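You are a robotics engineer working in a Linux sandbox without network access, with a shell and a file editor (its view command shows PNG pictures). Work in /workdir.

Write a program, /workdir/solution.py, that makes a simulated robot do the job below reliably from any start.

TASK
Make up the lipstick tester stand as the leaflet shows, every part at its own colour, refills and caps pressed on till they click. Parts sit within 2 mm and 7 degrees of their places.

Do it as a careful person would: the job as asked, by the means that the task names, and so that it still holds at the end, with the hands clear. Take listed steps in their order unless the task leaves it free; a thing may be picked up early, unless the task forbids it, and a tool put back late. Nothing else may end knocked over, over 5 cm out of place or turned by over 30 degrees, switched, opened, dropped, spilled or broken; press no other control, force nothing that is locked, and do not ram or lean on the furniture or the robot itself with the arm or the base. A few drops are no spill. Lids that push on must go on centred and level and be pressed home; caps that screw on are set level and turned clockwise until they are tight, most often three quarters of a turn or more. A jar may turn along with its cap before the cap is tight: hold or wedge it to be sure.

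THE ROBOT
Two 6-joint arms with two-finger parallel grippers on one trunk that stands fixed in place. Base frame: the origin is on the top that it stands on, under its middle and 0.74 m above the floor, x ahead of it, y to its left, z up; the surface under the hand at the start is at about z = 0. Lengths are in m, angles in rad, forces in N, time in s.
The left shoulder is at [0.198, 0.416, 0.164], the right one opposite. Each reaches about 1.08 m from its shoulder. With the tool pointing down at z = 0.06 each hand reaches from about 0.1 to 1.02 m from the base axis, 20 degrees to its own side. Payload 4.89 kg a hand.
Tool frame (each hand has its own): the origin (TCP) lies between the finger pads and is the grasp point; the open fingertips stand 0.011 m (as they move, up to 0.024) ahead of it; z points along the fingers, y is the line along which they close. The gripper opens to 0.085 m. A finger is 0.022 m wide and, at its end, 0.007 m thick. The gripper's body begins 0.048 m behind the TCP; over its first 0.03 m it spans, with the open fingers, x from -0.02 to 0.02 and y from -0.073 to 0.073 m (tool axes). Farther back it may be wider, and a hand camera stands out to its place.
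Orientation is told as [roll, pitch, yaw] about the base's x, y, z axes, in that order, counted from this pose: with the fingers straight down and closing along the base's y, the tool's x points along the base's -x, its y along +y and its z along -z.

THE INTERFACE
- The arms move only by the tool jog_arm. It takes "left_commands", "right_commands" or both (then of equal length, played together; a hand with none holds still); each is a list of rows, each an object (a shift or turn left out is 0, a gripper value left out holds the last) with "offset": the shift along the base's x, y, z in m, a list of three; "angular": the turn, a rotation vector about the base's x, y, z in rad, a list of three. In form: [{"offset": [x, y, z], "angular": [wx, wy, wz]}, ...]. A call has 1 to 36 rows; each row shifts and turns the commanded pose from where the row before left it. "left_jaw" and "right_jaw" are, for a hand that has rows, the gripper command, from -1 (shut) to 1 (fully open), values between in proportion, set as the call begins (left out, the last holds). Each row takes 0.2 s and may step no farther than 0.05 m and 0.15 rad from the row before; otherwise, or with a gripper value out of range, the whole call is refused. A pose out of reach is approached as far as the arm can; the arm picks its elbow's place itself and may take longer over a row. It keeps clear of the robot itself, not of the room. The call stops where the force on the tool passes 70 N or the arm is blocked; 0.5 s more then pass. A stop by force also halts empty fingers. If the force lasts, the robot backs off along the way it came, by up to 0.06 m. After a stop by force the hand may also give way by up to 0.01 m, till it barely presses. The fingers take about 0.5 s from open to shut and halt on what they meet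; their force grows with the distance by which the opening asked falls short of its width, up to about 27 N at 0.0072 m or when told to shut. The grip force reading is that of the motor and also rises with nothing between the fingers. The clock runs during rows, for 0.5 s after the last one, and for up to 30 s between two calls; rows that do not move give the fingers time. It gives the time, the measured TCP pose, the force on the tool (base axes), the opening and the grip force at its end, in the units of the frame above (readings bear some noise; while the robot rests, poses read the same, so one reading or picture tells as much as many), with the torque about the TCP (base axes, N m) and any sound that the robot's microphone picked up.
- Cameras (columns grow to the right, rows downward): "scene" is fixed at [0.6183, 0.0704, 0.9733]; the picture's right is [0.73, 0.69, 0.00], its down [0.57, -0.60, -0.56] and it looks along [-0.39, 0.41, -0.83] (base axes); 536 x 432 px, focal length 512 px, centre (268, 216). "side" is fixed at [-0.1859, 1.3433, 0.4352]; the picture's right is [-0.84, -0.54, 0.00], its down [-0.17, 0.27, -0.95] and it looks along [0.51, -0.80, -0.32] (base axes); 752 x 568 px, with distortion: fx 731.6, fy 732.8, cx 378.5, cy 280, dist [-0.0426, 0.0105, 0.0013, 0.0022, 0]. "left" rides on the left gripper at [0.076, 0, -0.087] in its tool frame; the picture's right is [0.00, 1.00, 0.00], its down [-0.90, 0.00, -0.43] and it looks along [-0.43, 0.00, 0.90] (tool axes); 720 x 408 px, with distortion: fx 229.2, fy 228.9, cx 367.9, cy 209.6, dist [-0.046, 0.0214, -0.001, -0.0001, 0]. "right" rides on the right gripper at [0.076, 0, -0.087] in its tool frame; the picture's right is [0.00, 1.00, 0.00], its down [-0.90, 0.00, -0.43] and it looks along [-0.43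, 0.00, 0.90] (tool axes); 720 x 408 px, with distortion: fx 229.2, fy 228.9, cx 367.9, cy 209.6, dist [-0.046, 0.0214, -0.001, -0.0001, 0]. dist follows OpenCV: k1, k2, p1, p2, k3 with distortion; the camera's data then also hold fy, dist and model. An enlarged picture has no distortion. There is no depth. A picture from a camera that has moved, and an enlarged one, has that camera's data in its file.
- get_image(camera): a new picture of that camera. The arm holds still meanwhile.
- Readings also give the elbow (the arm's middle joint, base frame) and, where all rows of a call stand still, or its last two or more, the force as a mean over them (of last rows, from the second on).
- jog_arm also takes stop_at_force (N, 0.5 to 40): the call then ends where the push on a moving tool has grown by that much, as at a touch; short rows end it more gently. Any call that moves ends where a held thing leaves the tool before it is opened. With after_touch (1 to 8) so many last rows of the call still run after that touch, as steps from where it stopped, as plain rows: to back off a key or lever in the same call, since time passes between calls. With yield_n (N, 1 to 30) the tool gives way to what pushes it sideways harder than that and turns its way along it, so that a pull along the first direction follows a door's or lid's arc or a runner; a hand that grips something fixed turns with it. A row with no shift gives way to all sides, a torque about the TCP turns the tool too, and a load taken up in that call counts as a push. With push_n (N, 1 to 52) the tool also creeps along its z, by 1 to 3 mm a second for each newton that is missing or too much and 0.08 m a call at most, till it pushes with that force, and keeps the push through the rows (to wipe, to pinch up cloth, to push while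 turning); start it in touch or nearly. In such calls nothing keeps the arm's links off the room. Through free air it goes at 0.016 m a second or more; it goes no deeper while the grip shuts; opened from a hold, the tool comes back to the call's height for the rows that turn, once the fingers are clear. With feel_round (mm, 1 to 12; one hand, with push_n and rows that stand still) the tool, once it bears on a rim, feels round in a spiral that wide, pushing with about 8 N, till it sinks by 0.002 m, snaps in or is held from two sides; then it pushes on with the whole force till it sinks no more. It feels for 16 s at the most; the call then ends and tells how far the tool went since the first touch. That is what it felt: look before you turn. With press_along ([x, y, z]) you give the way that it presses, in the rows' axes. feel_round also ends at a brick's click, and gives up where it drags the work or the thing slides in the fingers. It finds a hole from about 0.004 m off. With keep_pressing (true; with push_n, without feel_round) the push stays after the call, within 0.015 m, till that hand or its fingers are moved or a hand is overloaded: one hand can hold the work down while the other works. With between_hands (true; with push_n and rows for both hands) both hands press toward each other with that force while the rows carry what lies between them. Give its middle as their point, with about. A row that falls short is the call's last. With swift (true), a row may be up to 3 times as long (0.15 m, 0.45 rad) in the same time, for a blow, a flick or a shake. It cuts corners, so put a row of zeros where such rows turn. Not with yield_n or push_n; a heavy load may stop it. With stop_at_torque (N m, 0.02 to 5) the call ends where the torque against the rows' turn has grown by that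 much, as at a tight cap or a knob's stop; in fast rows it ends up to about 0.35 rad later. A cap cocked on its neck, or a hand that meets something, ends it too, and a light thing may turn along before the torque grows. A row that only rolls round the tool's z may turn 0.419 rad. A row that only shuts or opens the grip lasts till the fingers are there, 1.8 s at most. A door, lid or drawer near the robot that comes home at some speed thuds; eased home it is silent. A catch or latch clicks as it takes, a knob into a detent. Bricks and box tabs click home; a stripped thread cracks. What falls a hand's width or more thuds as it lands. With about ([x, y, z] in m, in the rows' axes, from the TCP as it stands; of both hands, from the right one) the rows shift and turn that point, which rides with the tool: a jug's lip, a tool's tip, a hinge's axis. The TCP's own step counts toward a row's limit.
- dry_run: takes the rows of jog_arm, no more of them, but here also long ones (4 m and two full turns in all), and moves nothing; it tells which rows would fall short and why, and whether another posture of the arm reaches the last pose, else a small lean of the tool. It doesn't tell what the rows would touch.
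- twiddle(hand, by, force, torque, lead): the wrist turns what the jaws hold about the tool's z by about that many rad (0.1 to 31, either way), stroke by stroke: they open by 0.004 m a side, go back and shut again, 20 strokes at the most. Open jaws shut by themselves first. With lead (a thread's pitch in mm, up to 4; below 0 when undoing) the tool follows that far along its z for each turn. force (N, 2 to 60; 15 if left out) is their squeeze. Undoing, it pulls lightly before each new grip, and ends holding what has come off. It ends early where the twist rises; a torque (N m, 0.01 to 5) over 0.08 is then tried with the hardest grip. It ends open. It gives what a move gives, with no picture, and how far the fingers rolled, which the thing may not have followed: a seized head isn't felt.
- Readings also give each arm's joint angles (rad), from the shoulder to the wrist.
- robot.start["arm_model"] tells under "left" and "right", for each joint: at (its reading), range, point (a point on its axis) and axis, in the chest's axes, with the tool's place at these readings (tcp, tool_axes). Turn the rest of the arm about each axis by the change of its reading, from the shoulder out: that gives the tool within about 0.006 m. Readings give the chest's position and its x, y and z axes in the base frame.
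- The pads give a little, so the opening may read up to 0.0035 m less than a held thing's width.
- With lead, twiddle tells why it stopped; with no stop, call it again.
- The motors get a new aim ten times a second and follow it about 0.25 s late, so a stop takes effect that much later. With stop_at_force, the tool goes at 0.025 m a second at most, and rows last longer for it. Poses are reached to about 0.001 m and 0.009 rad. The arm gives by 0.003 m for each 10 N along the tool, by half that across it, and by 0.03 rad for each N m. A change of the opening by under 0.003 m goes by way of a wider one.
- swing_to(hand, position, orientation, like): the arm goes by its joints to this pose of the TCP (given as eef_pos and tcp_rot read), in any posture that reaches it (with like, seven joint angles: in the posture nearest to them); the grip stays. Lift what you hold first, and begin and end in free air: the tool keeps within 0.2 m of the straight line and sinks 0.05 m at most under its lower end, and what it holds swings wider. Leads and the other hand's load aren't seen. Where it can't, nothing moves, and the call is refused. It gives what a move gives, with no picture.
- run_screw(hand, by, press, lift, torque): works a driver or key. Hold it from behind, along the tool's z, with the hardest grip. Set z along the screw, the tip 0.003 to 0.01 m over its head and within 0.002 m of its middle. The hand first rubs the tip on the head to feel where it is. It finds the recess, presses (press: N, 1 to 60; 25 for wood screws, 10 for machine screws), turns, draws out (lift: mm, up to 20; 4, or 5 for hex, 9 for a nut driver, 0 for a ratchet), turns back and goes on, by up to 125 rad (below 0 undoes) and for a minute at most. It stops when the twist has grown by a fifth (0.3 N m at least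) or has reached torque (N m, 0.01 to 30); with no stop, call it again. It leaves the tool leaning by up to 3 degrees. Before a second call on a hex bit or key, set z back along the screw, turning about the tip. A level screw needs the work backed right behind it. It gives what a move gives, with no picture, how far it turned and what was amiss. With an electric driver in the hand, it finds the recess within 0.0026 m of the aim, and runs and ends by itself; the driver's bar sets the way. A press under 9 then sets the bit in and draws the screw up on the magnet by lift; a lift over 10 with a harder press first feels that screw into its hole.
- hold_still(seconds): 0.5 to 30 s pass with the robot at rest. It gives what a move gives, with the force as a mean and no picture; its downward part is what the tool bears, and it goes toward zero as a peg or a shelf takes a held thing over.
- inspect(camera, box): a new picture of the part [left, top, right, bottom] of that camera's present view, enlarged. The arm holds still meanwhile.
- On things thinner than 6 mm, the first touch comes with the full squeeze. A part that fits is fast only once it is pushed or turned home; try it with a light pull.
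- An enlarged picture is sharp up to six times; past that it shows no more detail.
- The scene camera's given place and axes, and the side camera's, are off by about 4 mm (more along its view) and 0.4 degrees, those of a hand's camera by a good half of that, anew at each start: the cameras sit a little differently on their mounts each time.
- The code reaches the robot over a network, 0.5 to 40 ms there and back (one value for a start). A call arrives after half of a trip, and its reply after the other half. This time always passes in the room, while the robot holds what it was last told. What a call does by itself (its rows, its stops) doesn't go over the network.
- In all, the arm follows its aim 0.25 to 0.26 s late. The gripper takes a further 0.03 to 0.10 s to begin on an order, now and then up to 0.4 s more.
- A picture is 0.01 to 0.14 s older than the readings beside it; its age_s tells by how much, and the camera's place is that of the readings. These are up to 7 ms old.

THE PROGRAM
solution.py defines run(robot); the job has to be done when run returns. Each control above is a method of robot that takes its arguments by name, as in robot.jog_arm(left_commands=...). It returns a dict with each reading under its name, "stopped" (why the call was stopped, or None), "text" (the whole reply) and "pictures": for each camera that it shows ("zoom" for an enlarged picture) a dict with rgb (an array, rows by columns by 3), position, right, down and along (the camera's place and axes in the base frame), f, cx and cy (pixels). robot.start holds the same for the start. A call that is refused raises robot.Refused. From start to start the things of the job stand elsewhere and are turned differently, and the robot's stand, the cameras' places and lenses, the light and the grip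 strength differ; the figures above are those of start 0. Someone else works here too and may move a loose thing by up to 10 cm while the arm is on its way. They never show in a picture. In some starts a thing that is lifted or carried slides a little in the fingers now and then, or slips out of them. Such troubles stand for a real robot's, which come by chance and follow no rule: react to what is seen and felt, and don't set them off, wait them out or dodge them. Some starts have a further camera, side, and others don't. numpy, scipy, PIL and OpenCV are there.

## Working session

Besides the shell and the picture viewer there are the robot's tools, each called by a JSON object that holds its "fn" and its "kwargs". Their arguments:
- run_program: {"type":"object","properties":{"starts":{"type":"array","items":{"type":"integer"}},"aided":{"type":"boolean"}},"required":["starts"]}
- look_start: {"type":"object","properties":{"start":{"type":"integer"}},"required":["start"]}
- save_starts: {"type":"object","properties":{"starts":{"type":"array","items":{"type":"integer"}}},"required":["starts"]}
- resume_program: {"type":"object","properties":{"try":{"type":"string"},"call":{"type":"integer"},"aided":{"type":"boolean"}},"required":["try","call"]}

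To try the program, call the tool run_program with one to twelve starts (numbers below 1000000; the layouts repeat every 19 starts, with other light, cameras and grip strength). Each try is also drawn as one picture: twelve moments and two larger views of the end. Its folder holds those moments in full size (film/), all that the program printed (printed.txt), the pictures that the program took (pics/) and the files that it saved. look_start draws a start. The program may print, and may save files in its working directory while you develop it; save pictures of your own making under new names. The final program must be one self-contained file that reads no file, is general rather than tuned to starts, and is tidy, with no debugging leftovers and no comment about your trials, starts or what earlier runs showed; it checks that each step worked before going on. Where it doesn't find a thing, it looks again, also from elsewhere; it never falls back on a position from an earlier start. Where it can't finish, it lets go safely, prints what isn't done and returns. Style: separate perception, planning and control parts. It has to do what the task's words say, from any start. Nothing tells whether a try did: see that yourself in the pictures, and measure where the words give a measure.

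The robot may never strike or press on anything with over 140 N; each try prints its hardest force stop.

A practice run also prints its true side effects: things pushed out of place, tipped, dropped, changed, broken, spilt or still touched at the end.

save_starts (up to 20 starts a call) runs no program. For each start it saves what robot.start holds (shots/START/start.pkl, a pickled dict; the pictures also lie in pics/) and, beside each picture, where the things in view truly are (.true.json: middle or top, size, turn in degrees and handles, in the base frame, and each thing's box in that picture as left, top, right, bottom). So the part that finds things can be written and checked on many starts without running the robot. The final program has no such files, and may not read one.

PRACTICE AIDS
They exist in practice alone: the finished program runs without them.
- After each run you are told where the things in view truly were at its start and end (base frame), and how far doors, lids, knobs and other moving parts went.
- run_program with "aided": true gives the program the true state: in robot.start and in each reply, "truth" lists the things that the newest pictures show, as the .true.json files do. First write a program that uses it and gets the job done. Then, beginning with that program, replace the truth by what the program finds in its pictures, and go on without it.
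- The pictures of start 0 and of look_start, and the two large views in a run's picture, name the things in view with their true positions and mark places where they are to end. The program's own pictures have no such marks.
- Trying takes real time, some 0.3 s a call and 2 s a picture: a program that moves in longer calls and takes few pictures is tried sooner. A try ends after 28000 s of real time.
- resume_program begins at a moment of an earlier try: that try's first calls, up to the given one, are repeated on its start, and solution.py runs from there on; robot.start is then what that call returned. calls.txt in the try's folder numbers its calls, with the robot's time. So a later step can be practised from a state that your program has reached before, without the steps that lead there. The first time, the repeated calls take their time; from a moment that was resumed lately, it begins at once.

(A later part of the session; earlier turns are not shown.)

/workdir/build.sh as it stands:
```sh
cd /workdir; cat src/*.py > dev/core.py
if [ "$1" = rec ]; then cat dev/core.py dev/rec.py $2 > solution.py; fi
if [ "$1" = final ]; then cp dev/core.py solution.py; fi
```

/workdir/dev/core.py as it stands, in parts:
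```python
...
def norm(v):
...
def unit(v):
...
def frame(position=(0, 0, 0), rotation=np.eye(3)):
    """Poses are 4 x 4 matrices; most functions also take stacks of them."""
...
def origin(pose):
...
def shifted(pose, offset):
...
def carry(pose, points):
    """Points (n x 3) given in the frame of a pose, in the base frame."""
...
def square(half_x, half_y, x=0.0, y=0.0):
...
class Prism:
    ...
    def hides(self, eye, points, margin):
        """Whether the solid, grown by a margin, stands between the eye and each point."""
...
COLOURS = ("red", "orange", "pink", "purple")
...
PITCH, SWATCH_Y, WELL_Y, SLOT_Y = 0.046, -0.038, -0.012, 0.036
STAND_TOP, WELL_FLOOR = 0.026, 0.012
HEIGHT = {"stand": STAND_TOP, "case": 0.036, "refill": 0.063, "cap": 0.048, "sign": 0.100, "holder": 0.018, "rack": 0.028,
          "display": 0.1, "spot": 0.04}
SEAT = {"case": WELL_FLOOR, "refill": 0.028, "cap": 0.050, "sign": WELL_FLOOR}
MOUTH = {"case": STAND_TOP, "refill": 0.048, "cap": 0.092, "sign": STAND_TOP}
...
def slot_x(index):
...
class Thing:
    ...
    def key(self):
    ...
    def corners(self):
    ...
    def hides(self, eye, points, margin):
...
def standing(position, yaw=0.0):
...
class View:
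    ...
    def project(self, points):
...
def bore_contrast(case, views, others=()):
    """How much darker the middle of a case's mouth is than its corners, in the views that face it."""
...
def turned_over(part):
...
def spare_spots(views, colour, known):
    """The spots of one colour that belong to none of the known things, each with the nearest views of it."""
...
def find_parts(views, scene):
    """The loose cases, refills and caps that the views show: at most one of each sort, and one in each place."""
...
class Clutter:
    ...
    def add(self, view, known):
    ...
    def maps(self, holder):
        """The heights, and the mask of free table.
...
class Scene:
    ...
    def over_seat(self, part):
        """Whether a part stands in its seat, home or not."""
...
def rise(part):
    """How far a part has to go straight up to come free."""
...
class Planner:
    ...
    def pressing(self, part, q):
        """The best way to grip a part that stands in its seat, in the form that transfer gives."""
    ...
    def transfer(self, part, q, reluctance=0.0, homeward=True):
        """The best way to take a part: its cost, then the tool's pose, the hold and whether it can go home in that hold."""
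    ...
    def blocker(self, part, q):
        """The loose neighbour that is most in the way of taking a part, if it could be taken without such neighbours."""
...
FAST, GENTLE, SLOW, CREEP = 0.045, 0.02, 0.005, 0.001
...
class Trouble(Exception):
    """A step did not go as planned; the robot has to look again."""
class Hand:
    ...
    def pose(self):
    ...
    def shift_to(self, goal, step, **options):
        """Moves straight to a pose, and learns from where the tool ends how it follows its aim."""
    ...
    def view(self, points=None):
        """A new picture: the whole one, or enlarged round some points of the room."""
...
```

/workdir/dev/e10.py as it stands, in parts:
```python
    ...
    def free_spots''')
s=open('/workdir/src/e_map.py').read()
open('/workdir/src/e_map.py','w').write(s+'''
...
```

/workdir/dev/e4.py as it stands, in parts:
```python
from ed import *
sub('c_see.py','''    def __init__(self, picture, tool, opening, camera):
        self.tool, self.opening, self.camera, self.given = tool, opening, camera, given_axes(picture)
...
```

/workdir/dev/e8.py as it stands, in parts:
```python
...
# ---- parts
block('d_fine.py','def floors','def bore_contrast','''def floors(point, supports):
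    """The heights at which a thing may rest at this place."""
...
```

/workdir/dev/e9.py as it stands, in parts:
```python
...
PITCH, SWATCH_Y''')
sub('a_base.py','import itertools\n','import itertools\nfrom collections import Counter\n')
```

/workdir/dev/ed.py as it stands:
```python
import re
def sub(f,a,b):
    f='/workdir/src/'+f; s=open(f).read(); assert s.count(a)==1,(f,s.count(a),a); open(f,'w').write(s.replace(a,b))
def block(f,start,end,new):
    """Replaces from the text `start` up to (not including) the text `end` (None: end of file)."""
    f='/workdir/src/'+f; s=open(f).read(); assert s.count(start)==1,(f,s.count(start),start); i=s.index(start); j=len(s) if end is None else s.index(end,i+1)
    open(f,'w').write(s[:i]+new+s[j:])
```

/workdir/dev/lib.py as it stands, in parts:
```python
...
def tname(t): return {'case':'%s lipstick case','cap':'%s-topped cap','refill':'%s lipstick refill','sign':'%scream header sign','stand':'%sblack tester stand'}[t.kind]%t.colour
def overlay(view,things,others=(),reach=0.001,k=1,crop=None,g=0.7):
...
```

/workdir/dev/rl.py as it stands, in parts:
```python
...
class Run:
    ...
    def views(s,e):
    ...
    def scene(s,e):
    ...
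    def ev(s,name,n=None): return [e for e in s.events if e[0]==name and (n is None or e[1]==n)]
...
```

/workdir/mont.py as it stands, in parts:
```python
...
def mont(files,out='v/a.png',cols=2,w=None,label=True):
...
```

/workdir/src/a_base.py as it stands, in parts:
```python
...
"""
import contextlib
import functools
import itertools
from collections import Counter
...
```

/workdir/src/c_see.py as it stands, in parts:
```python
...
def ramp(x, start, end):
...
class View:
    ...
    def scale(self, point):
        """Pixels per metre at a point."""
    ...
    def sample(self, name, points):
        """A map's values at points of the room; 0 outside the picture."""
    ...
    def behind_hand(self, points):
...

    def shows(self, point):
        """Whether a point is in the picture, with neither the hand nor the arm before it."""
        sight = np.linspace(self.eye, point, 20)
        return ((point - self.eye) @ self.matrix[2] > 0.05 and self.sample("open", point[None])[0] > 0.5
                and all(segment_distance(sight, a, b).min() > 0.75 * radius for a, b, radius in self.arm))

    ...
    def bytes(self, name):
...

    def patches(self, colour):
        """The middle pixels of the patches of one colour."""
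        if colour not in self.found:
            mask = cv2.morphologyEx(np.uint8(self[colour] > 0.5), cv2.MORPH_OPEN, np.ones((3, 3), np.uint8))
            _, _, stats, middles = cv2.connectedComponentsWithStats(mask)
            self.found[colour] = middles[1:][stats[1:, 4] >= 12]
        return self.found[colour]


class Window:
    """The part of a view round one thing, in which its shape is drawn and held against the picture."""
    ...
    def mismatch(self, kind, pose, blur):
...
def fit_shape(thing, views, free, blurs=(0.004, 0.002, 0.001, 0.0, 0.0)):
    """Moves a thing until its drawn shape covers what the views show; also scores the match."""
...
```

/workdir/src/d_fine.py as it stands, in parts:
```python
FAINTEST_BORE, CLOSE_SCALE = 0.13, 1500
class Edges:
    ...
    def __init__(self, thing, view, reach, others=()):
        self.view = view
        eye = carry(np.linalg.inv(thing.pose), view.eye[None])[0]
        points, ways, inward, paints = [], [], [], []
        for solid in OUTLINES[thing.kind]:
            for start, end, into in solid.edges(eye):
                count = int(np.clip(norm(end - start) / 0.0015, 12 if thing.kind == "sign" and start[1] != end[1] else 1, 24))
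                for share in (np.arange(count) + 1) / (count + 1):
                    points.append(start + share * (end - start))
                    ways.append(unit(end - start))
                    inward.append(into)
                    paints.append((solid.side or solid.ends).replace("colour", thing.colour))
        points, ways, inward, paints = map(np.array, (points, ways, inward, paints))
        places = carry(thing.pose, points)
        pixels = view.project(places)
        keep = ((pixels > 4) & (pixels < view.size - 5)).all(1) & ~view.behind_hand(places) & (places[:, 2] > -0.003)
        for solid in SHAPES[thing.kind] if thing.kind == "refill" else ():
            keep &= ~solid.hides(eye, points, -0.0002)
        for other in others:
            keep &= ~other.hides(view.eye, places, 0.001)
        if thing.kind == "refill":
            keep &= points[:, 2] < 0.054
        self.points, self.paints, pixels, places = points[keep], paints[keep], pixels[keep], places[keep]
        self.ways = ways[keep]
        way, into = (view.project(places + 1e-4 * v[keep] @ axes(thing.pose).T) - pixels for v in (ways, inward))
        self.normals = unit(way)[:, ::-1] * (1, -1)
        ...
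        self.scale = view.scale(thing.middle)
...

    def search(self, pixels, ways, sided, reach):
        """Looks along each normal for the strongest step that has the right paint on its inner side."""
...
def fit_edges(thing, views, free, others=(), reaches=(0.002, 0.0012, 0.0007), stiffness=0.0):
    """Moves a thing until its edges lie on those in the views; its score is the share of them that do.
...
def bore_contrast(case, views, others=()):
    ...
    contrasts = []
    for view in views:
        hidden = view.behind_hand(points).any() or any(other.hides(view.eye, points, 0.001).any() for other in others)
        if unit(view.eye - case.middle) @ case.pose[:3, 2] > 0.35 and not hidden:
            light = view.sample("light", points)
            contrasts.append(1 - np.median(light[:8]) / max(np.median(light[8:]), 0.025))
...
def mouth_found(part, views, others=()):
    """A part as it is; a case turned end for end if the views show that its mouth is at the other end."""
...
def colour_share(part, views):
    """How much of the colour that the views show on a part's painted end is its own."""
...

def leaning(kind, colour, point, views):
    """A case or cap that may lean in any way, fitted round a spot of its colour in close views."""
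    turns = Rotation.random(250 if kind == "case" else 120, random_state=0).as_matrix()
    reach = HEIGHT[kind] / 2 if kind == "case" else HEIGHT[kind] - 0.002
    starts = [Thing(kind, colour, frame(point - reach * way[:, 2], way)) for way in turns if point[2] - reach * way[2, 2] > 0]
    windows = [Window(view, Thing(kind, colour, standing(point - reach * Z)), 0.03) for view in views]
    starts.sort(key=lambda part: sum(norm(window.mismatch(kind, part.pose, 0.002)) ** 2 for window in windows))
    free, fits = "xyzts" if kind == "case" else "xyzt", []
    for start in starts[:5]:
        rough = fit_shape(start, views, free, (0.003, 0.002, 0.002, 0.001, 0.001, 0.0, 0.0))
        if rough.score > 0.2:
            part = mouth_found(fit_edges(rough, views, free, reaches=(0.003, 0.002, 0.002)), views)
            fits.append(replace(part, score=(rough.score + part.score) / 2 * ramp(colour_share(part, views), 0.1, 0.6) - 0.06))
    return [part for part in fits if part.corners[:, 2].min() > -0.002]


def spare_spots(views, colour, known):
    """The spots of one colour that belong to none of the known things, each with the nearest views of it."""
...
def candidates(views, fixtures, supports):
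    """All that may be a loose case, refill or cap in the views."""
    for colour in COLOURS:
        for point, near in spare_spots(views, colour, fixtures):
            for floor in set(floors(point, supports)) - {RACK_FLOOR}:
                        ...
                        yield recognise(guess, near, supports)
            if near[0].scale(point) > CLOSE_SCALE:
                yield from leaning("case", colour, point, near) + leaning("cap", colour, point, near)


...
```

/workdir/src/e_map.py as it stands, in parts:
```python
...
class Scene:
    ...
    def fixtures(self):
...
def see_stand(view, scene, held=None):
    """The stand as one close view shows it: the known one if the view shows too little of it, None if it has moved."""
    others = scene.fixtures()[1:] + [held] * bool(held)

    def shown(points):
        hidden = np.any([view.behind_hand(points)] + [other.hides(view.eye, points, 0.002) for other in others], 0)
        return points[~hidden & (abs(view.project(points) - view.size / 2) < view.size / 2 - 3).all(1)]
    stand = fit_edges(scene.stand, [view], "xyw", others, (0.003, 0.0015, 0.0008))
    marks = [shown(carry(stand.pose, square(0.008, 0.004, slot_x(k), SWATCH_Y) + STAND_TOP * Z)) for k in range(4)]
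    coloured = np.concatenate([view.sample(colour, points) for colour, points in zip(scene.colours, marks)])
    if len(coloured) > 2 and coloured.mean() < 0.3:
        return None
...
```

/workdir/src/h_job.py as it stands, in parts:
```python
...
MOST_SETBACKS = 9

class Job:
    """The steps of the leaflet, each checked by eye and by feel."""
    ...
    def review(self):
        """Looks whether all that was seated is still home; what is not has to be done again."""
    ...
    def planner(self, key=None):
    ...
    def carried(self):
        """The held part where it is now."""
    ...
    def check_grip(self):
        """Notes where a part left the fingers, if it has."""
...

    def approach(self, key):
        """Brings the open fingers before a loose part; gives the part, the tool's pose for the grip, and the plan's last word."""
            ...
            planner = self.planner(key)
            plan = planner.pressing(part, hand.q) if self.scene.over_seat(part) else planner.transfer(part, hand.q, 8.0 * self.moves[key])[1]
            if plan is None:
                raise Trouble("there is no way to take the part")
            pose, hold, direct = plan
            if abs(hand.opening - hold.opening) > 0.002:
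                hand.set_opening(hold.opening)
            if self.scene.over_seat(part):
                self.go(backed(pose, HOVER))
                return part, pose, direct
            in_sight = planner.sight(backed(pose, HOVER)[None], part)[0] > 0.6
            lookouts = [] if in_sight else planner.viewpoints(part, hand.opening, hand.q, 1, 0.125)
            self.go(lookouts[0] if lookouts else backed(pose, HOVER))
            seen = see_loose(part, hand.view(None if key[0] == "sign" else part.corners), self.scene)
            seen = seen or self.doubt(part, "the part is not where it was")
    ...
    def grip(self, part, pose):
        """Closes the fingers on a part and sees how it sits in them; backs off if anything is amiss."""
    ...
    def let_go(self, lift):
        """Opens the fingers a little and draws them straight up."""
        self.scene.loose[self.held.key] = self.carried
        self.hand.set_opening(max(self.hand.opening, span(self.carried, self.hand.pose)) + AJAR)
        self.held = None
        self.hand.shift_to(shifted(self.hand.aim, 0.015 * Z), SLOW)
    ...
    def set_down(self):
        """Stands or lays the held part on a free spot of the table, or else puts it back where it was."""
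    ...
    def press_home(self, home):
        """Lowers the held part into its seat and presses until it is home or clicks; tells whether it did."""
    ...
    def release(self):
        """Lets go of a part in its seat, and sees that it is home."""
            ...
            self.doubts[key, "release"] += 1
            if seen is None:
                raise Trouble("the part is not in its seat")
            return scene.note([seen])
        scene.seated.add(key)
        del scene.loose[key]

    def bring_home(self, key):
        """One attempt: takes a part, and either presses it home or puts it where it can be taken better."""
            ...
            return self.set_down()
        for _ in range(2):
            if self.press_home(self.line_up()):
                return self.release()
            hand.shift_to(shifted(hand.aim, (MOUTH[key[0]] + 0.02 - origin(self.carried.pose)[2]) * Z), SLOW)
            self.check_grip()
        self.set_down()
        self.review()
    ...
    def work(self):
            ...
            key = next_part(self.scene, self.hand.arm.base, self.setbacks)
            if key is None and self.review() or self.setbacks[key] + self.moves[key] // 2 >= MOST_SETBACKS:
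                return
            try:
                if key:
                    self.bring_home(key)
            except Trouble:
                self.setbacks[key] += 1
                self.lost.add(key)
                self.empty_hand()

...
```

```bash
cd /workdir/dev; cat > s5.py <<'EOF'
from rl import *
R=Run('015_start21'); e=R.ev('find_parts',63)[0]; V=R.views(e); sc=R.scene(e)
P=[p for p in c.find_parts(V,sc) if p.key==('case','orange')][0]; print(P.middle,P.tilt, e[5][tname(P)])
for v in V: print(c.bore_contrast(P,[v]),c.bore_contrast(c.turned_over(P),[v]),c.unit(v.eye-P.middle)[2], v.project(P.middle), v.size)
mont([overlay(v,[P]) for v in V],'/workdir/v/a.png',3,w=430)
EOF
OMP_NUM_THREADS=1 python s5.py
```

```text
[0.3363 0.6103 0.018 ] 3.141592653589793 {'name': 'orange lipstick case', 'centre': [0.336, 0.611, 0.018], 'size': [0.022, 0.022, 0.036], 'yaw': -157.0, 'tilt': 0, 'foot_top_z': [0.0, 0.036]}
0.13 1.0 0.9668715880044498 [472.1744 -85.5242] [720 411]
0.13 1.0 0.702477045368613 [300.3269 402.3211] [720 411]
0.13 -4.9150944 0.6373593427177542 [614.2978 -10.0475] [720 411]
```

View /workdir/v/a.png

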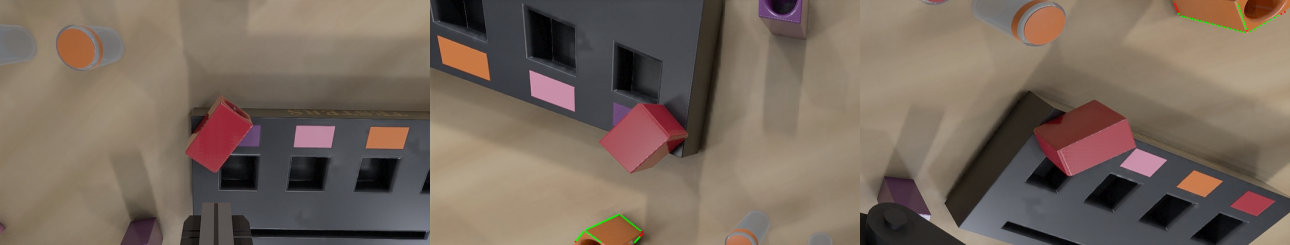

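```bash
cd /workdir/dev; cat > /tmp/e.py <<'EOF'
import sys; sys.path.insert(0,'/workdir/dev')
from ed import *
sub('c_see.py','''    def shows(self, point):''','''    def unhidden(self, points, others, margin):
        """Which points are in the picture, with neither the hand nor one of some things before them."""
        hidden = np.any([self.behind_hand(points)] + [other.hides(self.eye, points, margin) for other in others], 0)
        return ~hidden & (abs(self.project(points) - self.size / 2) < self.size / 2 - 4).all(1)

    def shows(self, point):''')
sub('d_fine.py','''        hidden = view.behind_hand(points).any() or any(other.hides(view.eye, points, 0.001).any() for other in others)
        if unit(view.eye - case.middle) @ case.pose[:3, 2] > 0.35 and not hidden:
''','''        if unit(view.eye - case.middle) @ case.pose[:3, 2] > 0.35 and view.unhidden(points, others, 0.001).all():
''')
sub('d_fine.py','''        keep = ((pixels > 4) & (pixels < view.size - 5)).all(1) & ~view.behind_hand(places) & (places[:, 2] > -0.003)
''','''        keep = view.unhidden(places, others, 0.001) & (places[:, 2] > -0.003)
''')
sub('d_fine.py','''        for other in others:
            keep &= ~other.hides(view.eye, places, 0.001)
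''','')
sub('e_map.py','''    others = scene.fixtures()[1:] + [held] * bool(held)

    def shown(points):
        hidden = np.any([view.behind_hand(points)] + [other.hides(view.eye, points, 0.002) for other in others], 0)
        return points[~hidden & (abs(view.project(points) - view.size / 2) < view.size / 2 - 3).all(1)]
''','''    others = scene.fixtures()[1:] + [held] * bool(held)
''')
sub('e_map.py','''    marks = [shown(carry(stand.pose, square(0.008, 0.004, slot_x(k), SWATCH_Y) + STAND_TOP * Z)) for k in range(4)]
    coloured = np.concatenate([view.sample(colour, points) for colour, points in zip(scene.colours, marks)])
''','''    marks = [carry(stand.pose, square(0.008, 0.004, slot_x(k), SWATCH_Y) + STAND_TOP * Z) for k in range(4)]
    coloured = np.concatenate([view.sample(colour, points)[view.unhidden(points, others, 0.002)] for colour, points in zip(scene.colours, marks)])
''')
block('d_fine.py','def leaning','def spare_spots','''def leaning(kind, colour, point, views):
    """A case or cap that may lean in any way, fitted round a spot of its colour in close views."""
    turns = Rotation.random(250 if kind == "case" else 120, random_state=0).as_matrix()
    reach, free = (HEIGHT[kind] / 2, "xyzts") if kind == "case" else (HEIGHT[kind] - 0.002, "xyzt")
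    fits = [Thing(kind, colour, frame(point - reach * way[:, 2], way)) for way in turns]
    fits = [part for part in fits if part.corners[:, 2].min() > -0.008]
    windows = [Window(view, Thing(kind, colour, standing(point - reach * Z)), 0.03) for view in views]
    fits.sort(key=lambda part: sum(norm(window.mismatch(kind, part.pose, 0.002)) ** 2 for window in windows))
    fits = sorted((fit_shape(part, views, free, (0.003, 0.002, 0.001)) for part in fits[:12]), key=lambda part: -part.score)
    for rough in (fit_shape(part, views, free, (0.001, 0.001, 0.0, 0.0)) for part in fits[:3] if part.score > 0.15):
        part = mouth_found(fit_edges(rough, views, free, reaches=(0.003, 0.002, 0.002)), views)
        if part.corners[:, 2].min() > -0.002:
            yield replace(part, score=(rough.score + part.score) / 2 * ramp(colour_share(part, views), 0.1, 0.6) - 0.1)


''')
sub('d_fine.py','''            if near[0].scale(point) > CLOSE_SCALE:
                yield from leaning("case", colour, point, near) + leaning("cap", colour, point, near)
''','''            for kind in ("case", "cap") if near[0].scale(point) > CLOSE_SCALE else ():
                yield from leaning(kind, colour, point, near)
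''')
EOF
python /tmp/e.py && sh ../build.sh && OMP_NUM_THREADS=1 python s4.py 015_start21 015_start22 015_start28 2>&1 | grep -v '0.1s' | head -70
```

```text
015_start21 63 8.8s scale 2504
    orange case   0.90 [ 0.3 -0.7  0. ] t0/0
    orange cap   0.73 [0.  0.3 0. ] t0/0
    red case   0.71 [0.5 0.5 0. ] t90/90
    orange cap L 0.69 [0.  0.4 0.5] t0/0
    red case L 0.62 [ 0.4  0.5 -0.2] t89/90
    orange case L 0.49 [0.9 2.2 2.6] t167/0
    purple case   0.33 [-2.6  0.3  0. ] t0/0
    purple case L 0.33 [-2.6 -0.1  8.4] t165/0
    red cap L 0.32 [ -60.8 -160.4   25.6] t137/0
    pink cap L 0.27 [-158.1  171.9   81.1] t114/0
015_start22 111 3.0s scale 2451
    pink case L 0.56 [ 0.4 -0.1  0.9] t46/46
    pink case   0.51 [-0.2  1.9  4. ] t90/46
015_start22 218 4.3s scale 2471
    orange case   0.77 [-0.5  0.4  0. ] t90/90
    red case   0.77 [-0.5 -0.1  0. ] t0/0
    orange case L 0.74 [ 0.2  0.1 -1.4] t91/90
    red case L 0.68 [-0.5  0.  -0.5] t1/0
    purple cap L 0.26 [ 170.6 -183.4   16.5] t162/0
015_start22 306 2.0s scale 2583
    pink case L 0.74 [ 0.2 -0.7  0.1] t47/46
    pink case   0.53 [ 0.5 -2.7  4. ] t90/46
015_start22 365 4.0s scale 2578
    pink case   0.58 [-0.6  1.2  4. ] t90/46
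    pink case L 0.49 [-1.1  1.9  6. ] t128/46
    purple cap L 0.36 [-200.6 -192.8   10.8] t91/0
    purple cap   0.31 [-216.5 -146.2   12.5] t90/0
015_start22 435 1.8s scale 2476
    purple refill   0.74 [ 0.  -0.1 -0.6] t97/97
015_start28 63 3.4s scale 2459
    orange case   0.79 [0.5 0.5 0. ] t0/0
    orange case L 0.78 [0.2 0.3 0.9] t1/0
    purple case   0.70 [-0.2 -0.4  0. ] t90/90
    purple case L 0.59 [-0.4 -1.  -0.4] t90/90
015_start28 142 4.1s scale 2446
    orange case   0.77 [0.4 0.4 0. ] t0/0
    orange case L 0.76 [0.3 0.2 0.4] t1/0
    purple case   0.64 [-0.1  0.   0. ] t90/90
    purple case L 0.56 [-0.  -1.  -0.3] t90/90
015_start28 287 1.9s scale 2512
    pink case L 0.77 [ 0.   0.  -1.3] t115/116
    pink case   0.59 [-0.8 -0.2  3. ] t90/116
015_start28 366 5.7s scale 3806
    orange case   0.88 [-0.1 -0.7  0. ] t0/0
    pink case   0.70 [0.7 0.6 0. ] t90/90
    pink case L 0.60 [ 0.6  0.3 -0.4] t91/90
    orange case L 0.50 [1.3 2.7 1.3] t170/0
```

```bash
cd /workdir/dev; cat > s5.py <<'EOF'
from rl import *
R=Run('015_start22'); ims=[]
for n in (365,111):
    e=R.ev('find_parts',n)[0]; V=R.views(e); sc=R.scene(e)
    for pt,near in c.spare_spots(V,'pink',sc.fixtures()):
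        L=list(c.leaning('case','pink',pt,near)); print(n,pt,len(near),[(round(p.score,2),round(np.degrees(p.tilt))) for p in L], e[5]['pink lipstick case'])
    P=max(L,key=lambda p:p.score)
    for v in V:
        im=overlay(v,[P]); x,y=np.int32(v.project(P.middle)); im=cv2.copyMakeBorder(im,100,100,100,100,0)[y:y+200,x:x+200]; ims.append(im)
mont(ims,'/workdir/v/a.png',6,w=215)
EOF
OMP_NUM_THREADS=1 python s5.py
```

```text
365 [0.189  0.6621 0.0377] 3 [(np.float32(0.49), 128), (np.float32(0.49), 128), (np.float32(0.41), 91)] {'name': 'pink lipstick case', 'centre': [0.191, 0.661, 0.033], 'size': [0.022, 0.022, 0.036], 'yaw': 103.0, 'tilt': 46, 'foot_top_z': [0.013, 0.054]}
111 [0.1882 0.6609 0.0345] 3 [(np.float32(0.56), 46), (np.float32(0.56), 46), (np.float32(0.51), 55)] {'name': 'pink lipstick case', 'centre': [0.191, 0.662, 0.033], 'size': [0.022, 0.022, 0.036], 'yaw': 103.0, 'tilt': 46, 'foot_top_z': [0.013, 0.054]}
111 [0.1754 0.7013 0.0959] 2 [(np.float32(0.29), 153), (np.float32(0.25), 160), (np.float32(0.23), 159)] {'name': 'pink lipstick case', 'centre': [0.191, 0.662, 0.033], 'size': [0.022, 0.022, 0.036], 'yaw': 103.0, 'tilt': 46, 'foot_top_z': [0.013, 0.054]}
```

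View /workdir/v/a.png

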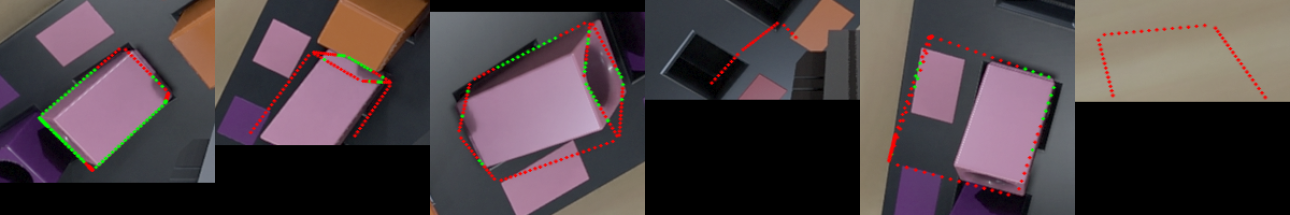

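```bash
cd /workdir/dev; cat > /tmp/e.py <<'EOF'
import sys; sys.path.insert(0,'/workdir/dev')
from ed import *
sub('a_base.py','import contextlib\n','import contextlib\nimport copy\n')
sub('c_see.py','''    def patches(self, colour):''','''    def without(self, outlines):
        """A copy in which the pixels within some outlines in the room tell nothing."""
        view, mask = copy.copy(self), np.ones_like(self.bytes("open"))
        for points in filter(self.faces, outlines):
            cv2.fillConvexPoly(mask, cv2.convexHull(np.int32(self.project(points))), 0)
        view.maps = {name: values if name == "light" else values * mask for name, values in self.maps.items()}
        return view

    def patches(self, colour):''')
sub('d_fine.py','''            for kind in ("case", "cap") if near[0].scale(point) > CLOSE_SCALE else ():
                yield from leaning(kind, colour, point, near)
''','''            if near[0].scale(point) > CLOSE_SCALE:
                yield from leaning("case", colour, point, [view.without(swatches) for view in near])
                yield from leaning("cap", colour, point, near)
''')
sub('d_fine.py','''    for colour in COLOURS:
        for point, near in spare_spots(views, colour, fixtures):''','''    swatches = [carry(fixtures[0].pose, square(0.013, 0.008, slot_x(k), SWATCH_Y) + STAND_TOP * Z) for k in range(4)]
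    for colour in COLOURS:
        for point, near in spare_spots(views, colour, fixtures):''')
EOF
python /tmp/e.py && sh ../build.sh && OMP_NUM_THREADS=1 python s4.py 015_start22 2>&1 | grep -v '0.1s' | grep -E 'start|pink'
```

```text
015_start22 111 3.3s scale 2451
    pink case L 0.61 [ 0.4 -0.1  0.7] t47/46
    pink case   0.51 [-0.2  1.9  4. ] t90/46
015_start22 218 5.1s scale 2471
015_start22 306 2.6s scale 2583
    pink case L 0.76 [ 0.2 -0.7  0.1] t47/46
    pink case   0.53 [ 0.5 -2.7  4. ] t90/46
015_start22 365 5.2s scale 2578
    pink case   0.58 [-0.6  1.2  4. ] t90/46
    pink case L 0.52 [-0.   0.8  3.1] t46/46
015_start22 435 2.0s scale 2476
```

```bash
cd /workdir/dev; cat > /tmp/e.py <<'EOF'
import sys; sys.path.insert(0,'/workdir/dev')
from ed import *
sub('d_fine.py','''        if part.corners[:, 2].min() > -0.002:
            yield replace(part, score=(rough.score + part.score) / 2 * ramp(colour_share(part, views), 0.1, 0.6) - 0.1)
''','''        handicap = 0.035 if kind == "case" and abs(np.sin(2 * part.tilt)) > 0.5 else 0.1
        if part.corners[:, 2].min() > -0.002:
            yield replace(part, score=(rough.score + part.score) / 2 * ramp(colour_share(part, views), 0.1, 0.6) - handicap)
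''')
sub('h_job.py','''class Job:''','''class NoHold(Trouble):
    """The fingers cannot get at a part."""


class Job:''')
sub('h_job.py','''    def approach(self, key):''','''    def approach(self, key, homeward):''')
sub('h_job.py','''            plan = planner.pressing(part, hand.q) if self.scene.over_seat(part) else planner.transfer(part, hand.q, 8.0 * self.moves[key])[1]
            if plan is None:
                raise Trouble("there is no way to take the part")
''','''            if self.scene.over_seat(part):
                plan = planner.pressing(part, hand.q)
            else:
                plan = planner.transfer(part, hand.q, 8.0 * self.moves[key], homeward)[1]
            if plan is None:
                raise NoHold("there is no way to take the part")
''')
block('h_job.py','    def bring_home','        for _ in range(2):\n            if self.press_home','''    def take(self, key, homeward=True):
        """Finds a part and grips it; tells whether it can go home in this hold."""
        if key in self.lost or key not in self.scene.loose:
            self.search(key)
        self.lost.add(key)
        part, pose, direct = self.approach(key, homeward)
        self.grip(part, pose)
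        return direct

    def lift(self, height):
        self.hand.shift_to(shifted(self.hand.aim, height * Z), SLOW)
        self.check_grip()

    def make_room(self, key):
        """Moves the loose neighbour that keeps the fingers from a part."""
        other = self.planner(key).blocker(self.scene.loose[key], self.hand.q)
        if not other:
            raise Trouble("there is no way to take the part")
        self.take(other.key, homeward=False)
        self.lift(rise(self.held))
        self.set_down()

    def bring_home(self, key):
        """One attempt: takes a part, and either presses it home or puts it where it can be taken better."""
        try:
            direct = self.take(key)
        except NoHold:
            return self.make_room(key)
        if self.scene.over_seat(self.held):
            self.press_home(shifted(self.hand.aim, (SEAT[key[0]] - origin(self.held.pose)[2]) * Z))
            return self.release()
        self.lift(rise(self.held))
        if not direct:
            return self.set_down()
''')
sub('h_job.py','''            hand.shift_to(shifted(hand.aim, (MOUTH[key[0]] + 0.02 - origin(self.carried.pose)[2]) * Z), SLOW)
            self.check_grip()
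''','''            self.lift(MOUTH[key[0]] + 0.02 - origin(self.carried.pose)[2])
''')
sub('h_job.py','''        self.scene.loose[self.held.key] = self.carried
        self.hand.set''','''        self.scene.loose[self.held.key] = self.carried
        self.lost.discard(self.held.key)
        self.hand.set''')
sub('h_job.py','''            if seen is None:
                raise Trouble("the part is not in its seat")
''','''            if seen is None:
                self.lost.add(key)
                raise Trouble("the part is not in its seat")
''')
sub('h_job.py','''                self.setbacks[key] += 1
                self.lost.add(key)
''','''                self.setbacks[key] += 1
''')
sub('h_job.py','''            if key is None and self.review() or self.setbacks[key] + self.moves[key] // 2 >= MOST_SETBACKS:
                return
            try:
''','''            if key is None and self.review() or self.setbacks[key] + self.moves[key] // 2 >= MOST_SETBACKS:
                return
            try:
''')
EOF
python /tmp/e.py && sh ../build.sh; cat pl1.py; cat db.py
```

```text
from lib import *
from core import *
import time,resource
S=pickle.load(open('scenes.pkl','rb'))
def pole(arm,P):
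    q=arm.joints(P); q=q[np.isfinite(q).all(1)]
    return min(segment_distance(np.linspace(u,v,12),np.array([-.225,.665,-.5]),np.array([-.225,.665,1.])).min()-r for u,v,r in arm.capsules(q)[4:7])
for s in map(int,sys.argv[1:]):
    sc,start,_=S[s]; arm,rarm=Arm('left',start),Arm('right',start); others=TRUNK+rarm.capsules(np.array([0.5,0,1.05,2.62,np.pi/2,0.6]))
    cur=pointing_down(np.array([.36,.42,.24]),0.); t0=time.time(); o=[]; worst=0; G=1
    while (k:=next_part(sc,arm.base,Counter())):
          kind=k[0]
          for rep in range(4):
            p=sc.loose[k]; P=Planner(arm,others,sc,k); q=arm.joints(cur); t1=time.time(); c,b=P.transfer(p,q,8*rep); w=WIDTH[kind]; worst=max(worst,time.time()-t1)
            if b is None: o.append(f'{p.name}:NONE r={norm((p.middle-arm.base)[:2]):.3f}'); break
            pose,H,direct=b; hold=H.pose; lean=H.lean
            r1=Planner(arm,others,sc).route(cur,backed(pose,HOVER),H.opening)
            load=load_points(p,pose)
            if direct: c2,g=P.fitting(p,hold,q); top=shifted(g@hold,(SAFE_HEIGHT-SEAT[kind])*Z)
            else: c2,g=P.setting_down(p,hold,q); top=shifted(g@hold,.04*Z)
            r2=P.route(shifted(pose,rise(p)*Z),top,w,load); cur=top
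            G=min(G,pole(arm,np.concatenate((r1 or [])+(r2 or [])+[(g@hold)[None],pose[None]])))
            if c>5 or r1 is None or r2 is None or rep or kind=='sign': o.append('%s c%.1f/%.1f l%.0f d%.1f%s%s%s'%(p.name,c,c2,lean,H.doubt,'' if direct else ' STAND' if g[2,2]>.5 else ' LAY',' R1' if r1 is None else '',' R2' if r2 is None else ''))
            if direct: break
            sc.loose[k]=replace(p,pose=g)
          sc.loose.pop(k); sc.seated.add(k)
    P=Planner(arm,others,sc); vs=P.viewpoints(replace(sc.stand,kind="display"),.03,arm.joints(cur),3,.19); ok=sum(P.route(cur,v,.03) is not None for v in vs)
    print(s,'%.0f/%.0fs'%(time.time()-t0,worst),'v%d'%ok,'pole %.3f %.3f'%(G,pole(arm,np.array(vs))) if s in(1,5) else '','; '.join(o),flush=True)
print(resource.getrusage(0).ru_maxrss//1024,'MB')
# drop benchmark for the planner
from lib import *
from core import *
import time,copy
S=pickle.load(open('scenes.pkl','rb'))
def sample(i):
    rng=np.random.default_rng(i); s=i%19; sc0,start,_=S[s]; sc0.searched=[]; sc=replace(sc0,loose=dict(sc0.loose),seated=set()); arm,rarm=Arm('left',start),Arm('right',start)
    others=TRUNK+rarm.capsules(np.array([0.5,0,1.05,2.62,np.pi/2,0.6]))
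    for _ in range(rng.integers(0,12)):
        k=next_part(sc,arm.base,Counter()); sc.loose.pop(k); sc.seated.add(k)
    k=next_part(sc,arm.base,Counter()); p=sc.loose[k]; H=sc.relief(k); kind=k[0]
    while 1:
        a,b=(p.middle-arm.base)[:2],(sc.seat(*k).middle-arm.base)[:2]; t=np.clip(rng.uniform(-.15,1.15),0,1)
        m=arm.base*(1,1,0)+max(.2,(1-t)*norm(a)+t*norm(b))*heading((1-t)*bearing(a)+t*bearing(b))+np.r_[rng.normal(0,.06,2),0]; way=heading(rng.uniform(0,6.283)); u=rng.random()
        if kind=='refill': way=np.sin(FLAT_REFILL)*way+np.cos(FLAT_REFILL)*Z
        n=replace(p,pose=along(m-HEIGHT[kind]/2*way,way))
        if kind!='refill' and u<.25: n=replace(p,pose=standing(m,rng.uniform(0,6.3))); n=turned_over(n) if u<.1 else n
        n.pose=shifted(n.pose,-n.corners[:,2].min()*Z); f=footprint(n.corners)
        if not H[f].any() and sc.table[f].all() and norm((n.corners-arm.base)[:,:2]).min()>.093 and m[0]>0: break
    sc.loose[k]=n
    return sc,arm,others,k
def solve_(i):
    sc,arm,others,k=sample(i); cur=arm.joints(pointing_down(np.array([.36,.42,.24]),0.)); p0=sc.loose[k]; o=[]; t0=time.time()
    for rep in range(7):
        p=sc.loose[k]; P=Planner(arm,others,sc,k); c,b=P.transfer(p,cur,8*rep)
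        if b is None:
            bl=P.blocker(p,cur)
            if bl:
                P=Planner(arm,others,sc,bl.key); b=P.transfer(bl,cur,0,False)[1]
                if b: o.append('CLEAR'); sc.loose[bl.key]=replace(bl,pose=P.setting_down(bl,b[1].pose,cur)[1]); continue
            o.append('NONE'); break
        if b[2]: o.append('c%.0f'%c); break
        g=P.setting_down(p,b[1].pose,cur)[1]; sc.loose[k]=replace(p,pose=g); o.append('c%.0f %s'%(c,'stand' if g[2,2]>.5 else 'lay'))
    else: o.append('LOOP')
    return o,p0,arm,time.time()-t0
if __name__=='__main__':
    ids=range(*map(int,sys.argv[1:4])) if len(sys.argv)==4 else eval(sys.argv[1]); n=Counter(); T=0
    for i in ids:
        o,p,arm,t=solve_(i); T=max(T,t); n[o[-1] if o[-1] in('NONE','LOOP') else 'clear' if 'CLEAR' in o else len(o)]+=1
        if o[-1] in('NONE','LOOP'): d=p.middle-arm.base; print(i,p.kind,p.middle[:2].round(2),'r%.2f'%norm(d[:2]),'t%.0f'%np.degrees(p.tilt),'dir%.0f'%np.degrees(wrap(bearing(p.pose[:3,2])-bearing(d))),o,flush=True)
    print(dict(n),'worst %.0fs'%T)
```

```bash
cd /workdir/dev; cat > /tmp/e.py <<'EOF'
import sys; sys.path.insert(0,'/workdir/dev')
from ed import *
sub('h_job.py','''        self.take(other.key, homeward=False)
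''','''        self.setbacks[key] += 1
        self.take(other.key, homeward=False)
''')
EOF
python /tmp/e.py && sh ../build.sh; export OMP_NUM_THREADS=1; (python pl1.py 0 1 2 3 4 5 6 7 8 > o1.txt 2>&1 &  python pl1.py 9 10 11 12 13 14 15 16 17 18 > o2.txt 2>&1; wait); cat o1.txt o2.txt | cut -c1-330
```

```text
0 7/1s v3  orange refill c6.1/3.4 l68 d1.2; sign c1.0/0.4 l-10 d0.0
1 9/1s v3 pole 0.060 0.052 orange case c15.3/1.6 l50 d3.6; sign c1.6/1.3 l-10 d0.0
2 7/1s v3  sign c1.1/0.4 l-10 d0.0
3 6/0s v3  sign c1.1/0.4 l-10 d0.0
4 8/1s v3  pink case c5.1/2.2 l50 d0.7; sign c1.0/0.4 l-10 d0.0
5 5/0s v3 pole 0.099 0.162 sign c0.9/0.4 l-10 d0.0
6 7/1s v3  orange refill c17.3/1.5 l68 d4.0 STAND; orange refill c0.7/0.5 l0 d0.0; sign c1.5/0.8 l-10 d0.0
7 5/0s v3  sign c1.0/0.4 l-10 d0.0
8 6/1s v3  orange refill c14.3/2.0 l68 d2.2 STAND; orange refill c1.2/1.0 l10 d0.0; sign c0.9/0.4 l-10 d0.0
150 MB
9 6/1s v3  sign c0.9/0.4 l-10 d0.0
10 7/1s v3  orange refill c8.9/4.5 l75 d1.0; sign c1.1/0.4 l-10 d0.0
11 5/0s v3  sign c1.1/0.4 l-10 d0.0
12 8/1s v3  purple refill c13.2/1.7 l68 d2.2 STAND; purple refill c0.7/0.4 l10 d0.0; sign c1.0/0.7 l-10 d0.0
13 6/0s v3  purple case c6.9/1.0 l50 d3.6; sign c1.1/0.4 l-10 d0.0
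14 5/1s v3  sign c0.9/0.4 l-10 d0.0
15 5/0s v3  sign c1.2/0.4 l-10 d0.0
16 5/0s v3  sign c0.9/0.4 l-10 d0.0
17 6/1s v3  sign c1.1/0.4 l-10 d0.0
18 5/0s v3  orange refill c6.1/2.9 l60 d1.0; sign c1.0/0.4 l-10 d0.0
153 MB
```

```bash
cd /workdir; sh build.sh rec dev/chaos.py
```

```text
(no output)
```

{"fn": "run_program", "kwargs": {"starts": [21,22,28,7], "aided": true}}

```text
start 21: the program ran to its end; ended at 1351 s after 721 calls; force stops 0; side effects: none; picture: runs/016_start21/film.png
truly, at the start (base frame, m): black tester stand middle [0.2, 0.66, 0.013], turned 49.0 degrees; red lipstick case middle [0.343, 0.789, 0.018], turned -35.0 degrees; orange lipstick case middle [0.336, 0.611, 0.018], turned -157.0 degrees; pink lipstick case middle [0.34, 0.896, 0.018], turned 80.0 degrees; purple lipstick case middle [0.252, 0.799, 0.018], turned -28.0 degrees; cream header sign middle [0.406, 0.318, 0.055], turned -88.0 degrees; red lipstick refill middle [0.159, 0.222, 0.031], turned 78.0 degrees; red-topped cap middle [0.403, 0.76, 0.024], turned 116.0 degrees; orange lipstick refill middle [0.259, 0.352, 0.031], turned 114.0 degrees; orange-topped cap middle [0.367, 0.718, 0.024], turned 100.0 degrees; pink lipstick refill middle [0.262, 0.186, 0.031], turned 94.0 degrees; pink-topped cap middle [0.47, 0.636, 0.024], turned 172.0 degrees; purple lipstick refill middle [0.326, 0.383, 0.031], turned 151.0 degrees; purple-topped cap middle [0.417, 0.685, 0.024], turned 170.0 degrees; spray pump middle [0.355, 0.08, 0.057], turned -90.0 degrees; pump holder middle [0.355, 0.08, 0.041], turned -90.0 degrees
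truly, at the end (base frame, m): black tester stand middle [0.2, 0.659, 0.013], turned 49.0 degrees; red lipstick case middle [0.164, 0.6, 0.03], turned 139.0 degrees; orange lipstick case middle [0.194, 0.634, 0.03], turned 139.0 degrees; pink lipstick case middle [0.224, 0.67, 0.03], turned 139.0 degrees; purple lipstick case middle [0.255, 0.704, 0.03], turned -131.0 degrees; cream header sign middle [0.173, 0.684, 0.062], turned 49.0 degrees; red lipstick refill middle [0.164, 0.6, 0.059], turned 176.0 degrees; red-topped cap middle [0.164, 0.6, 0.074], turned 64.0 degrees; orange lipstick refill middle [0.194, 0.634, 0.059], turned 104.0 degrees; orange-topped cap middle [0.194, 0.634, 0.074], turned 124.0 degrees; pink lipstick refill middle [0.224, 0.67, 0.059], turned 97.0 degrees; pink-topped cap middle [0.224, 0.67, 0.074], turned -48.0 degrees; purple lipstick refill middle [0.255, 0.704, 0.059], turned -160.0 degrees; purple-topped cap middle [0.255, 0.704, 0.074], turned 55.0 degrees; refill holder middle [0.26, 0.269, 0.014], turned -90.0 degrees
#49 75s TROUBLE the part is not in the fingers
#98 160s TROUBLE the part is not in the fingers
#127 211s feel_round 
#145 241s TROUBLE the part is not in the fingers
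#166 276s TROUBLE the part is not in the fingers
#207 339s TROUBLE the part is not in the fingers
#689 1296s feel_round 
The tester stand is made up.
#721 1351s end cpu 142 rss 234

start 22: the program ran to its end; ended at 1067 s after 557 calls; force stops 0; side effects: none; picture: runs/016_start22/film.png
truly, at the start (base frame, m): black tester stand middle [0.197, 0.692, 0.013], turned -77.0 degrees; red lipstick case middle [0.403, 0.529, 0.018], turned -145.0 degrees; orange lipstick case middle [0.465, 0.729, 0.018], turned -101.0 degrees; pink lipstick case middle [0.322, 0.538, 0.018], turned -146.0 degrees; purple lipstick case middle [0.377, 0.636, 0.018], turned -70.0 degrees; cream header sign middle [0.424, 0.254, 0.055], turned -53.0 degrees; red-topped cap middle [0.307, 0.867, 0.024], turned -73.0 degrees; orange lipstick refill middle [0.173, 0.467, 0.031], turned -73.0 degrees; orange-topped cap middle [0.454, 0.791, 0.024], turned 106.0 degrees; pink lipstick refill middle [0.28, 0.241, 0.031], turned -112.0 degrees; pink-topped cap middle [0.362, 0.756, 0.024], turned -82.0 degrees; purple lipstick refill middle [0.21, 0.407, 0.031], turned 152.0 degrees; purple-topped cap middle [0.383, 0.797, 0.024], turned -70.0 degrees; spray pump middle [0.355, 0.13, 0.057], turned -90.0 degrees; pump holder middle [0.355, 0.13, 0.041], turned -90.0 degrees; leaflet middle [0.639, 0.025, 0.133], turned -90.0 degrees
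truly, at the end (base frame, m): black tester stand middle [0.166, 0.737, 0.013], turned -77.0 degrees; red lipstick case middle [0.138, 0.802, 0.03], turned 103.0 degrees; orange lipstick case middle [0.149, 0.757, 0.03], turned -77.0 degrees; pink lipstick case middle [0.159, 0.712, 0.03], turned 13.0 degrees; purple lipstick case middle [0.17, 0.667, 0.03], turned 13.0 degrees; cream header sign middle [0.424, 0.254, 0.055], turned -53.0 degrees; red lipstick refill middle [0.138, 0.802, 0.059], turned 40.0 degrees; red-topped cap middle [0.195, 0.819, 0.036], turned -59.0 degrees; orange lipstick refill middle [0.149, 0.757, 0.059], turned 15.0 degrees; orange-topped cap middle [0.149, 0.757, 0.074], turned -106.0 degrees; pink lipstick refill middle [0.159, 0.712, 0.059], turned -70.0 degrees; pink-topped cap middle [0.159, 0.712, 0.074], turned -25.0 degrees; purple lipstick refill middle [0.17, 0.667, 0.059], turned 165.0 degrees; purple-topped cap middle [0.17, 0.667, 0.074], turned -176.0 degrees
#49 72s TROUBLE the part is not in the fingers
#69 111s TROUBLE the part is not in the fingers
#109 184s TROUBLE the part is not in the fingers
#160 275s TROUBLE the part is not in the fingers
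#212 398s TROUBLE the part does not hold still
#494 951s feel_round 
ry: _run(_Rec(robot))
         ~~~~^^^^^^^^^^^^^
  File "solution.py", line 2172, in run
    job.work()
    ~~~~~~~~^^
  File "solution.py", line 2163, in work
    self.bring_home(key)
    ~~~~~~~~~~~~~~~^^^^^
  File "solution.py", line 2225, in w
    r = fn(self, *a, **k)
  File "solution.py", line 2127, in bring_home
    direct = self.take(key)
  File "solution.py", line 2106, in take
    part, pose, direct = self.approach(key, homeward)
                         ~~~~~~~~~~~~~^^^^^^^^^^^^^^^
  File "solution.py", line 1969, in approach
    seen = seen or self.doubt(part, "the part is not where it was")
                   ~~~~~~~~~~^^^^^^^^^^^^^^^^^^^^^^^^^^^^^^^^^^^^^^
  File "solution.py", line 1942, in doubt
    self.scene.rejected += [part] * (part.score < 0.45)
                           ~~~~~~~^~~~~~~~~~~~~~~~~~~~~
TypeError: can't multiply sequence by non-int of type 'numpy.bool'

#557 1067s end cpu 97 rss 228

start 28: the program ran to its end; ended at 2351 s after 1169 calls; force stops 0; side effects: none; picture: runs/016_start28/film.png
truly, at the start (base frame, m): black tester stand middle [0.278, 0.521, 0.013], turned -178.0 degrees; red lipstick case middle [0.111, 0.655, 0.018], turned -138.0 degrees; orange lipstick case middle [0.443, 0.672, 0.018], turned 91.0 degrees; pink lipstick case middle [0.234, 0.724, 0.018], turned 41.0 degrees; purple lipstick case middle [0.368, 0.824, 0.018], turned -16.0 degrees; cream header sign middle [0.367, 0.316, 0.055], turned -90.0 degrees; red lipstick refill middle [0.151, 0.26, 0.031], turned -61.0 degrees; red-topped cap middle [0.288, 0.868, 0.024], turned -108.0 degrees; orange lipstick refill middle [0.243, 0.409, 0.031], turned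 128.0 degrees; orange-topped cap middle [0.404, 0.87, 0.024], turned -138.0 degrees; pink lipstick refill middle [0.278, 0.253, 0.039], turned -103.0 degrees; pink-topped cap middle [0.338, 0.632, 0.024], turned 176.0 degrees; purple lipstick refill middle [0.294, 0.396, 0.031], turned -165.0 degrees; purple-topped cap middle [0.285, 0.7, 0.024], turned -151.0 degrees; spray pump middle [0.355, 0.13, 0.057], turned -90.0 degrees; pump holder middle [0.355, 0.13, 0.041], turned -90.0 degrees
truly, at the end (base frame, m): black tester stand middle [0.276, 0.525, 0.013], turned 180.0 degrees; red lipstick case middle [0.345, 0.537, 0.03], turned -89.0 degrees; orange lipstick case middle [0.3, 0.536, 0.03], turned 90.0 degrees; pink lipstick case middle [0.253, 0.537, 0.03], turned 90.0 degrees; purple lipstick case middle [0.208, 0.537, 0.03], turned 90.0 degrees; cream header sign middle [0.286, 0.492, 0.069], turned 0.0 degrees; red lipstick refill middle [0.345, 0.537, 0.059], turned -29.0 degrees; red-topped cap middle [0.345, 0.537, 0.074], turned -133.0 degrees; orange lipstick refill middle [0.3, 0.536, 0.059], turned -127.0 degrees; orange-topped cap middle [0.3, 0.536, 0.074], turned -72.0 degrees; pink lipstick refill middle [0.253, 0.537, 0.059], turned -178.0 degrees; pink-topped cap middle [0.253, 0.537, 0.074], turned -27.0 degrees; purple lipstick refill middle [0.208, 0.537, 0.059], turned -90.0 degrees; purple-topped cap middle [0.208, 0.537, 0.074], turned 89.0 degrees; screw collar middle [0.235, -0.09, 0.008], turned -90.0 degrees; spray head middle [0.305, -0.115, 0.007], turned -90.0 degrees
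#89 139s TROUBLE the part is not in the fingers
#109 172s TROUBLE the part is not in the fingers
#150 247s TROUBLE the part is not in the fingers
#171 286s TROUBLE the part is not in the fingers
#194 345s TROUBLE the part is not where it was
#233 420s feel_round 
#446 805s feel_round 
#499 914s feel_round 
#591 1116s feel_round 
Not done: sign
#1169 2351s end cpu 202 rss 305

start 7: the program ran to its end; ended at 1145 s after 632 calls; force stops 0; side effects: none; picture: runs/016_start7/film.png
truly, at the start (base frame, m): black tester stand middle [0.289, 0.63, 0.013], turned 1.0 degrees; red lipstick case middle [0.355, 0.888, 0.018], turned -10.0 degrees; orange lipstick case middle [0.48, 0.561, 0.018], turned -136.0 degrees; pink lipstick case middle [0.295, 0.806, 0.018], turned 34.0 degrees; purple lipstick case middle [0.228, 0.772, 0.018], turned -51.0 degrees; cream header sign middle [0.414, 0.37, 0.055], turned -111.0 degrees; red lipstick refill middle [0.14, 0.3, 0.031], turned -109.0 degrees; red-topped cap middle [0.478, 0.918, 0.024], turned 40.0 degrees; orange lipstick refill middle [0.193, 0.454, 0.031], turned -76.0 degrees; orange-topped cap middle [0.461, 0.755, 0.024], turned -98.0 degrees; pink lipstick refill middle [0.338, 0.385, 0.031], turned 76.0 degrees; pink-topped cap middle [0.34, 0.789, 0.024], turned -12.0 degrees; purple lipstick refill middle [0.29, 0.395, 0.031], turned -150.0 degrees; purple-topped cap middle [0.408, 0.816, 0.024], turned 13.0 degrees; spray pump middle [0.355, 0.13, 0.057], turned -90.0 degrees; pump holder middle [0.355, 0.13, 0.041], turned -90.0 degrees
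truly, at the end (base frame, m): black tester stand middle [0.289, 0.63, 0.013], turned 1.0 degrees; red lipstick case middle [0.221, 0.616, 0.03], turned 91.0 degrees; orange lipstick case middle [0.267, 0.617, 0.03], turned 1.0 degrees; pink lipstick case middle [0.312, 0.619, 0.03], turned 91.0 degrees; purple lipstick case middle [0.358, 0.619, 0.03], turned -179.0 degrees; cream header sign middle [0.287, 0.666, 0.062], turned 1.0 degrees; red lipstick refill middle [0.221, 0.616, 0.059], turned 88.0 degrees; red-topped cap middle [0.221, 0.616, 0.074], turned -150.0 degrees; orange lipstick refill middle [0.267, 0.617, 0.059], turned -59.0 degrees; orange-topped cap middle [0.267, 0.617, 0.074], turned 111.0 degrees; pink lipstick refill middle [0.312, 0.619, 0.059], turned 80.0 degrees; pink-topped cap middle [0.312, 0.619, 0.074], turned 10.0 degrees; purple lipstick refill middle [0.358, 0.619, 0.059], turned 137.0 degrees; purple-topped cap middle [0.358, 0.619, 0.074], turned 15.0 degrees; slotted sign holder middle [0.414, 0.371, 0.009], turned -111.0 degrees; leaflet middle [0.629, 0.624, 0.133], turned -92.0 degrees
#53 81s feel_round 
#71 113s TROUBLE the part is not in the fingers
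#103 181s TROUBLE the part is not in the fingers
#160 289s TROUBLE the part is not in the fingers
#175 322s TROUBLE the fingers did not close on the part
#196 363s TROUBLE the part is not in the fingers
#252 458s feel_round 
The tester stand is made up.
#632 1144s end cpu 102 rss 228
```

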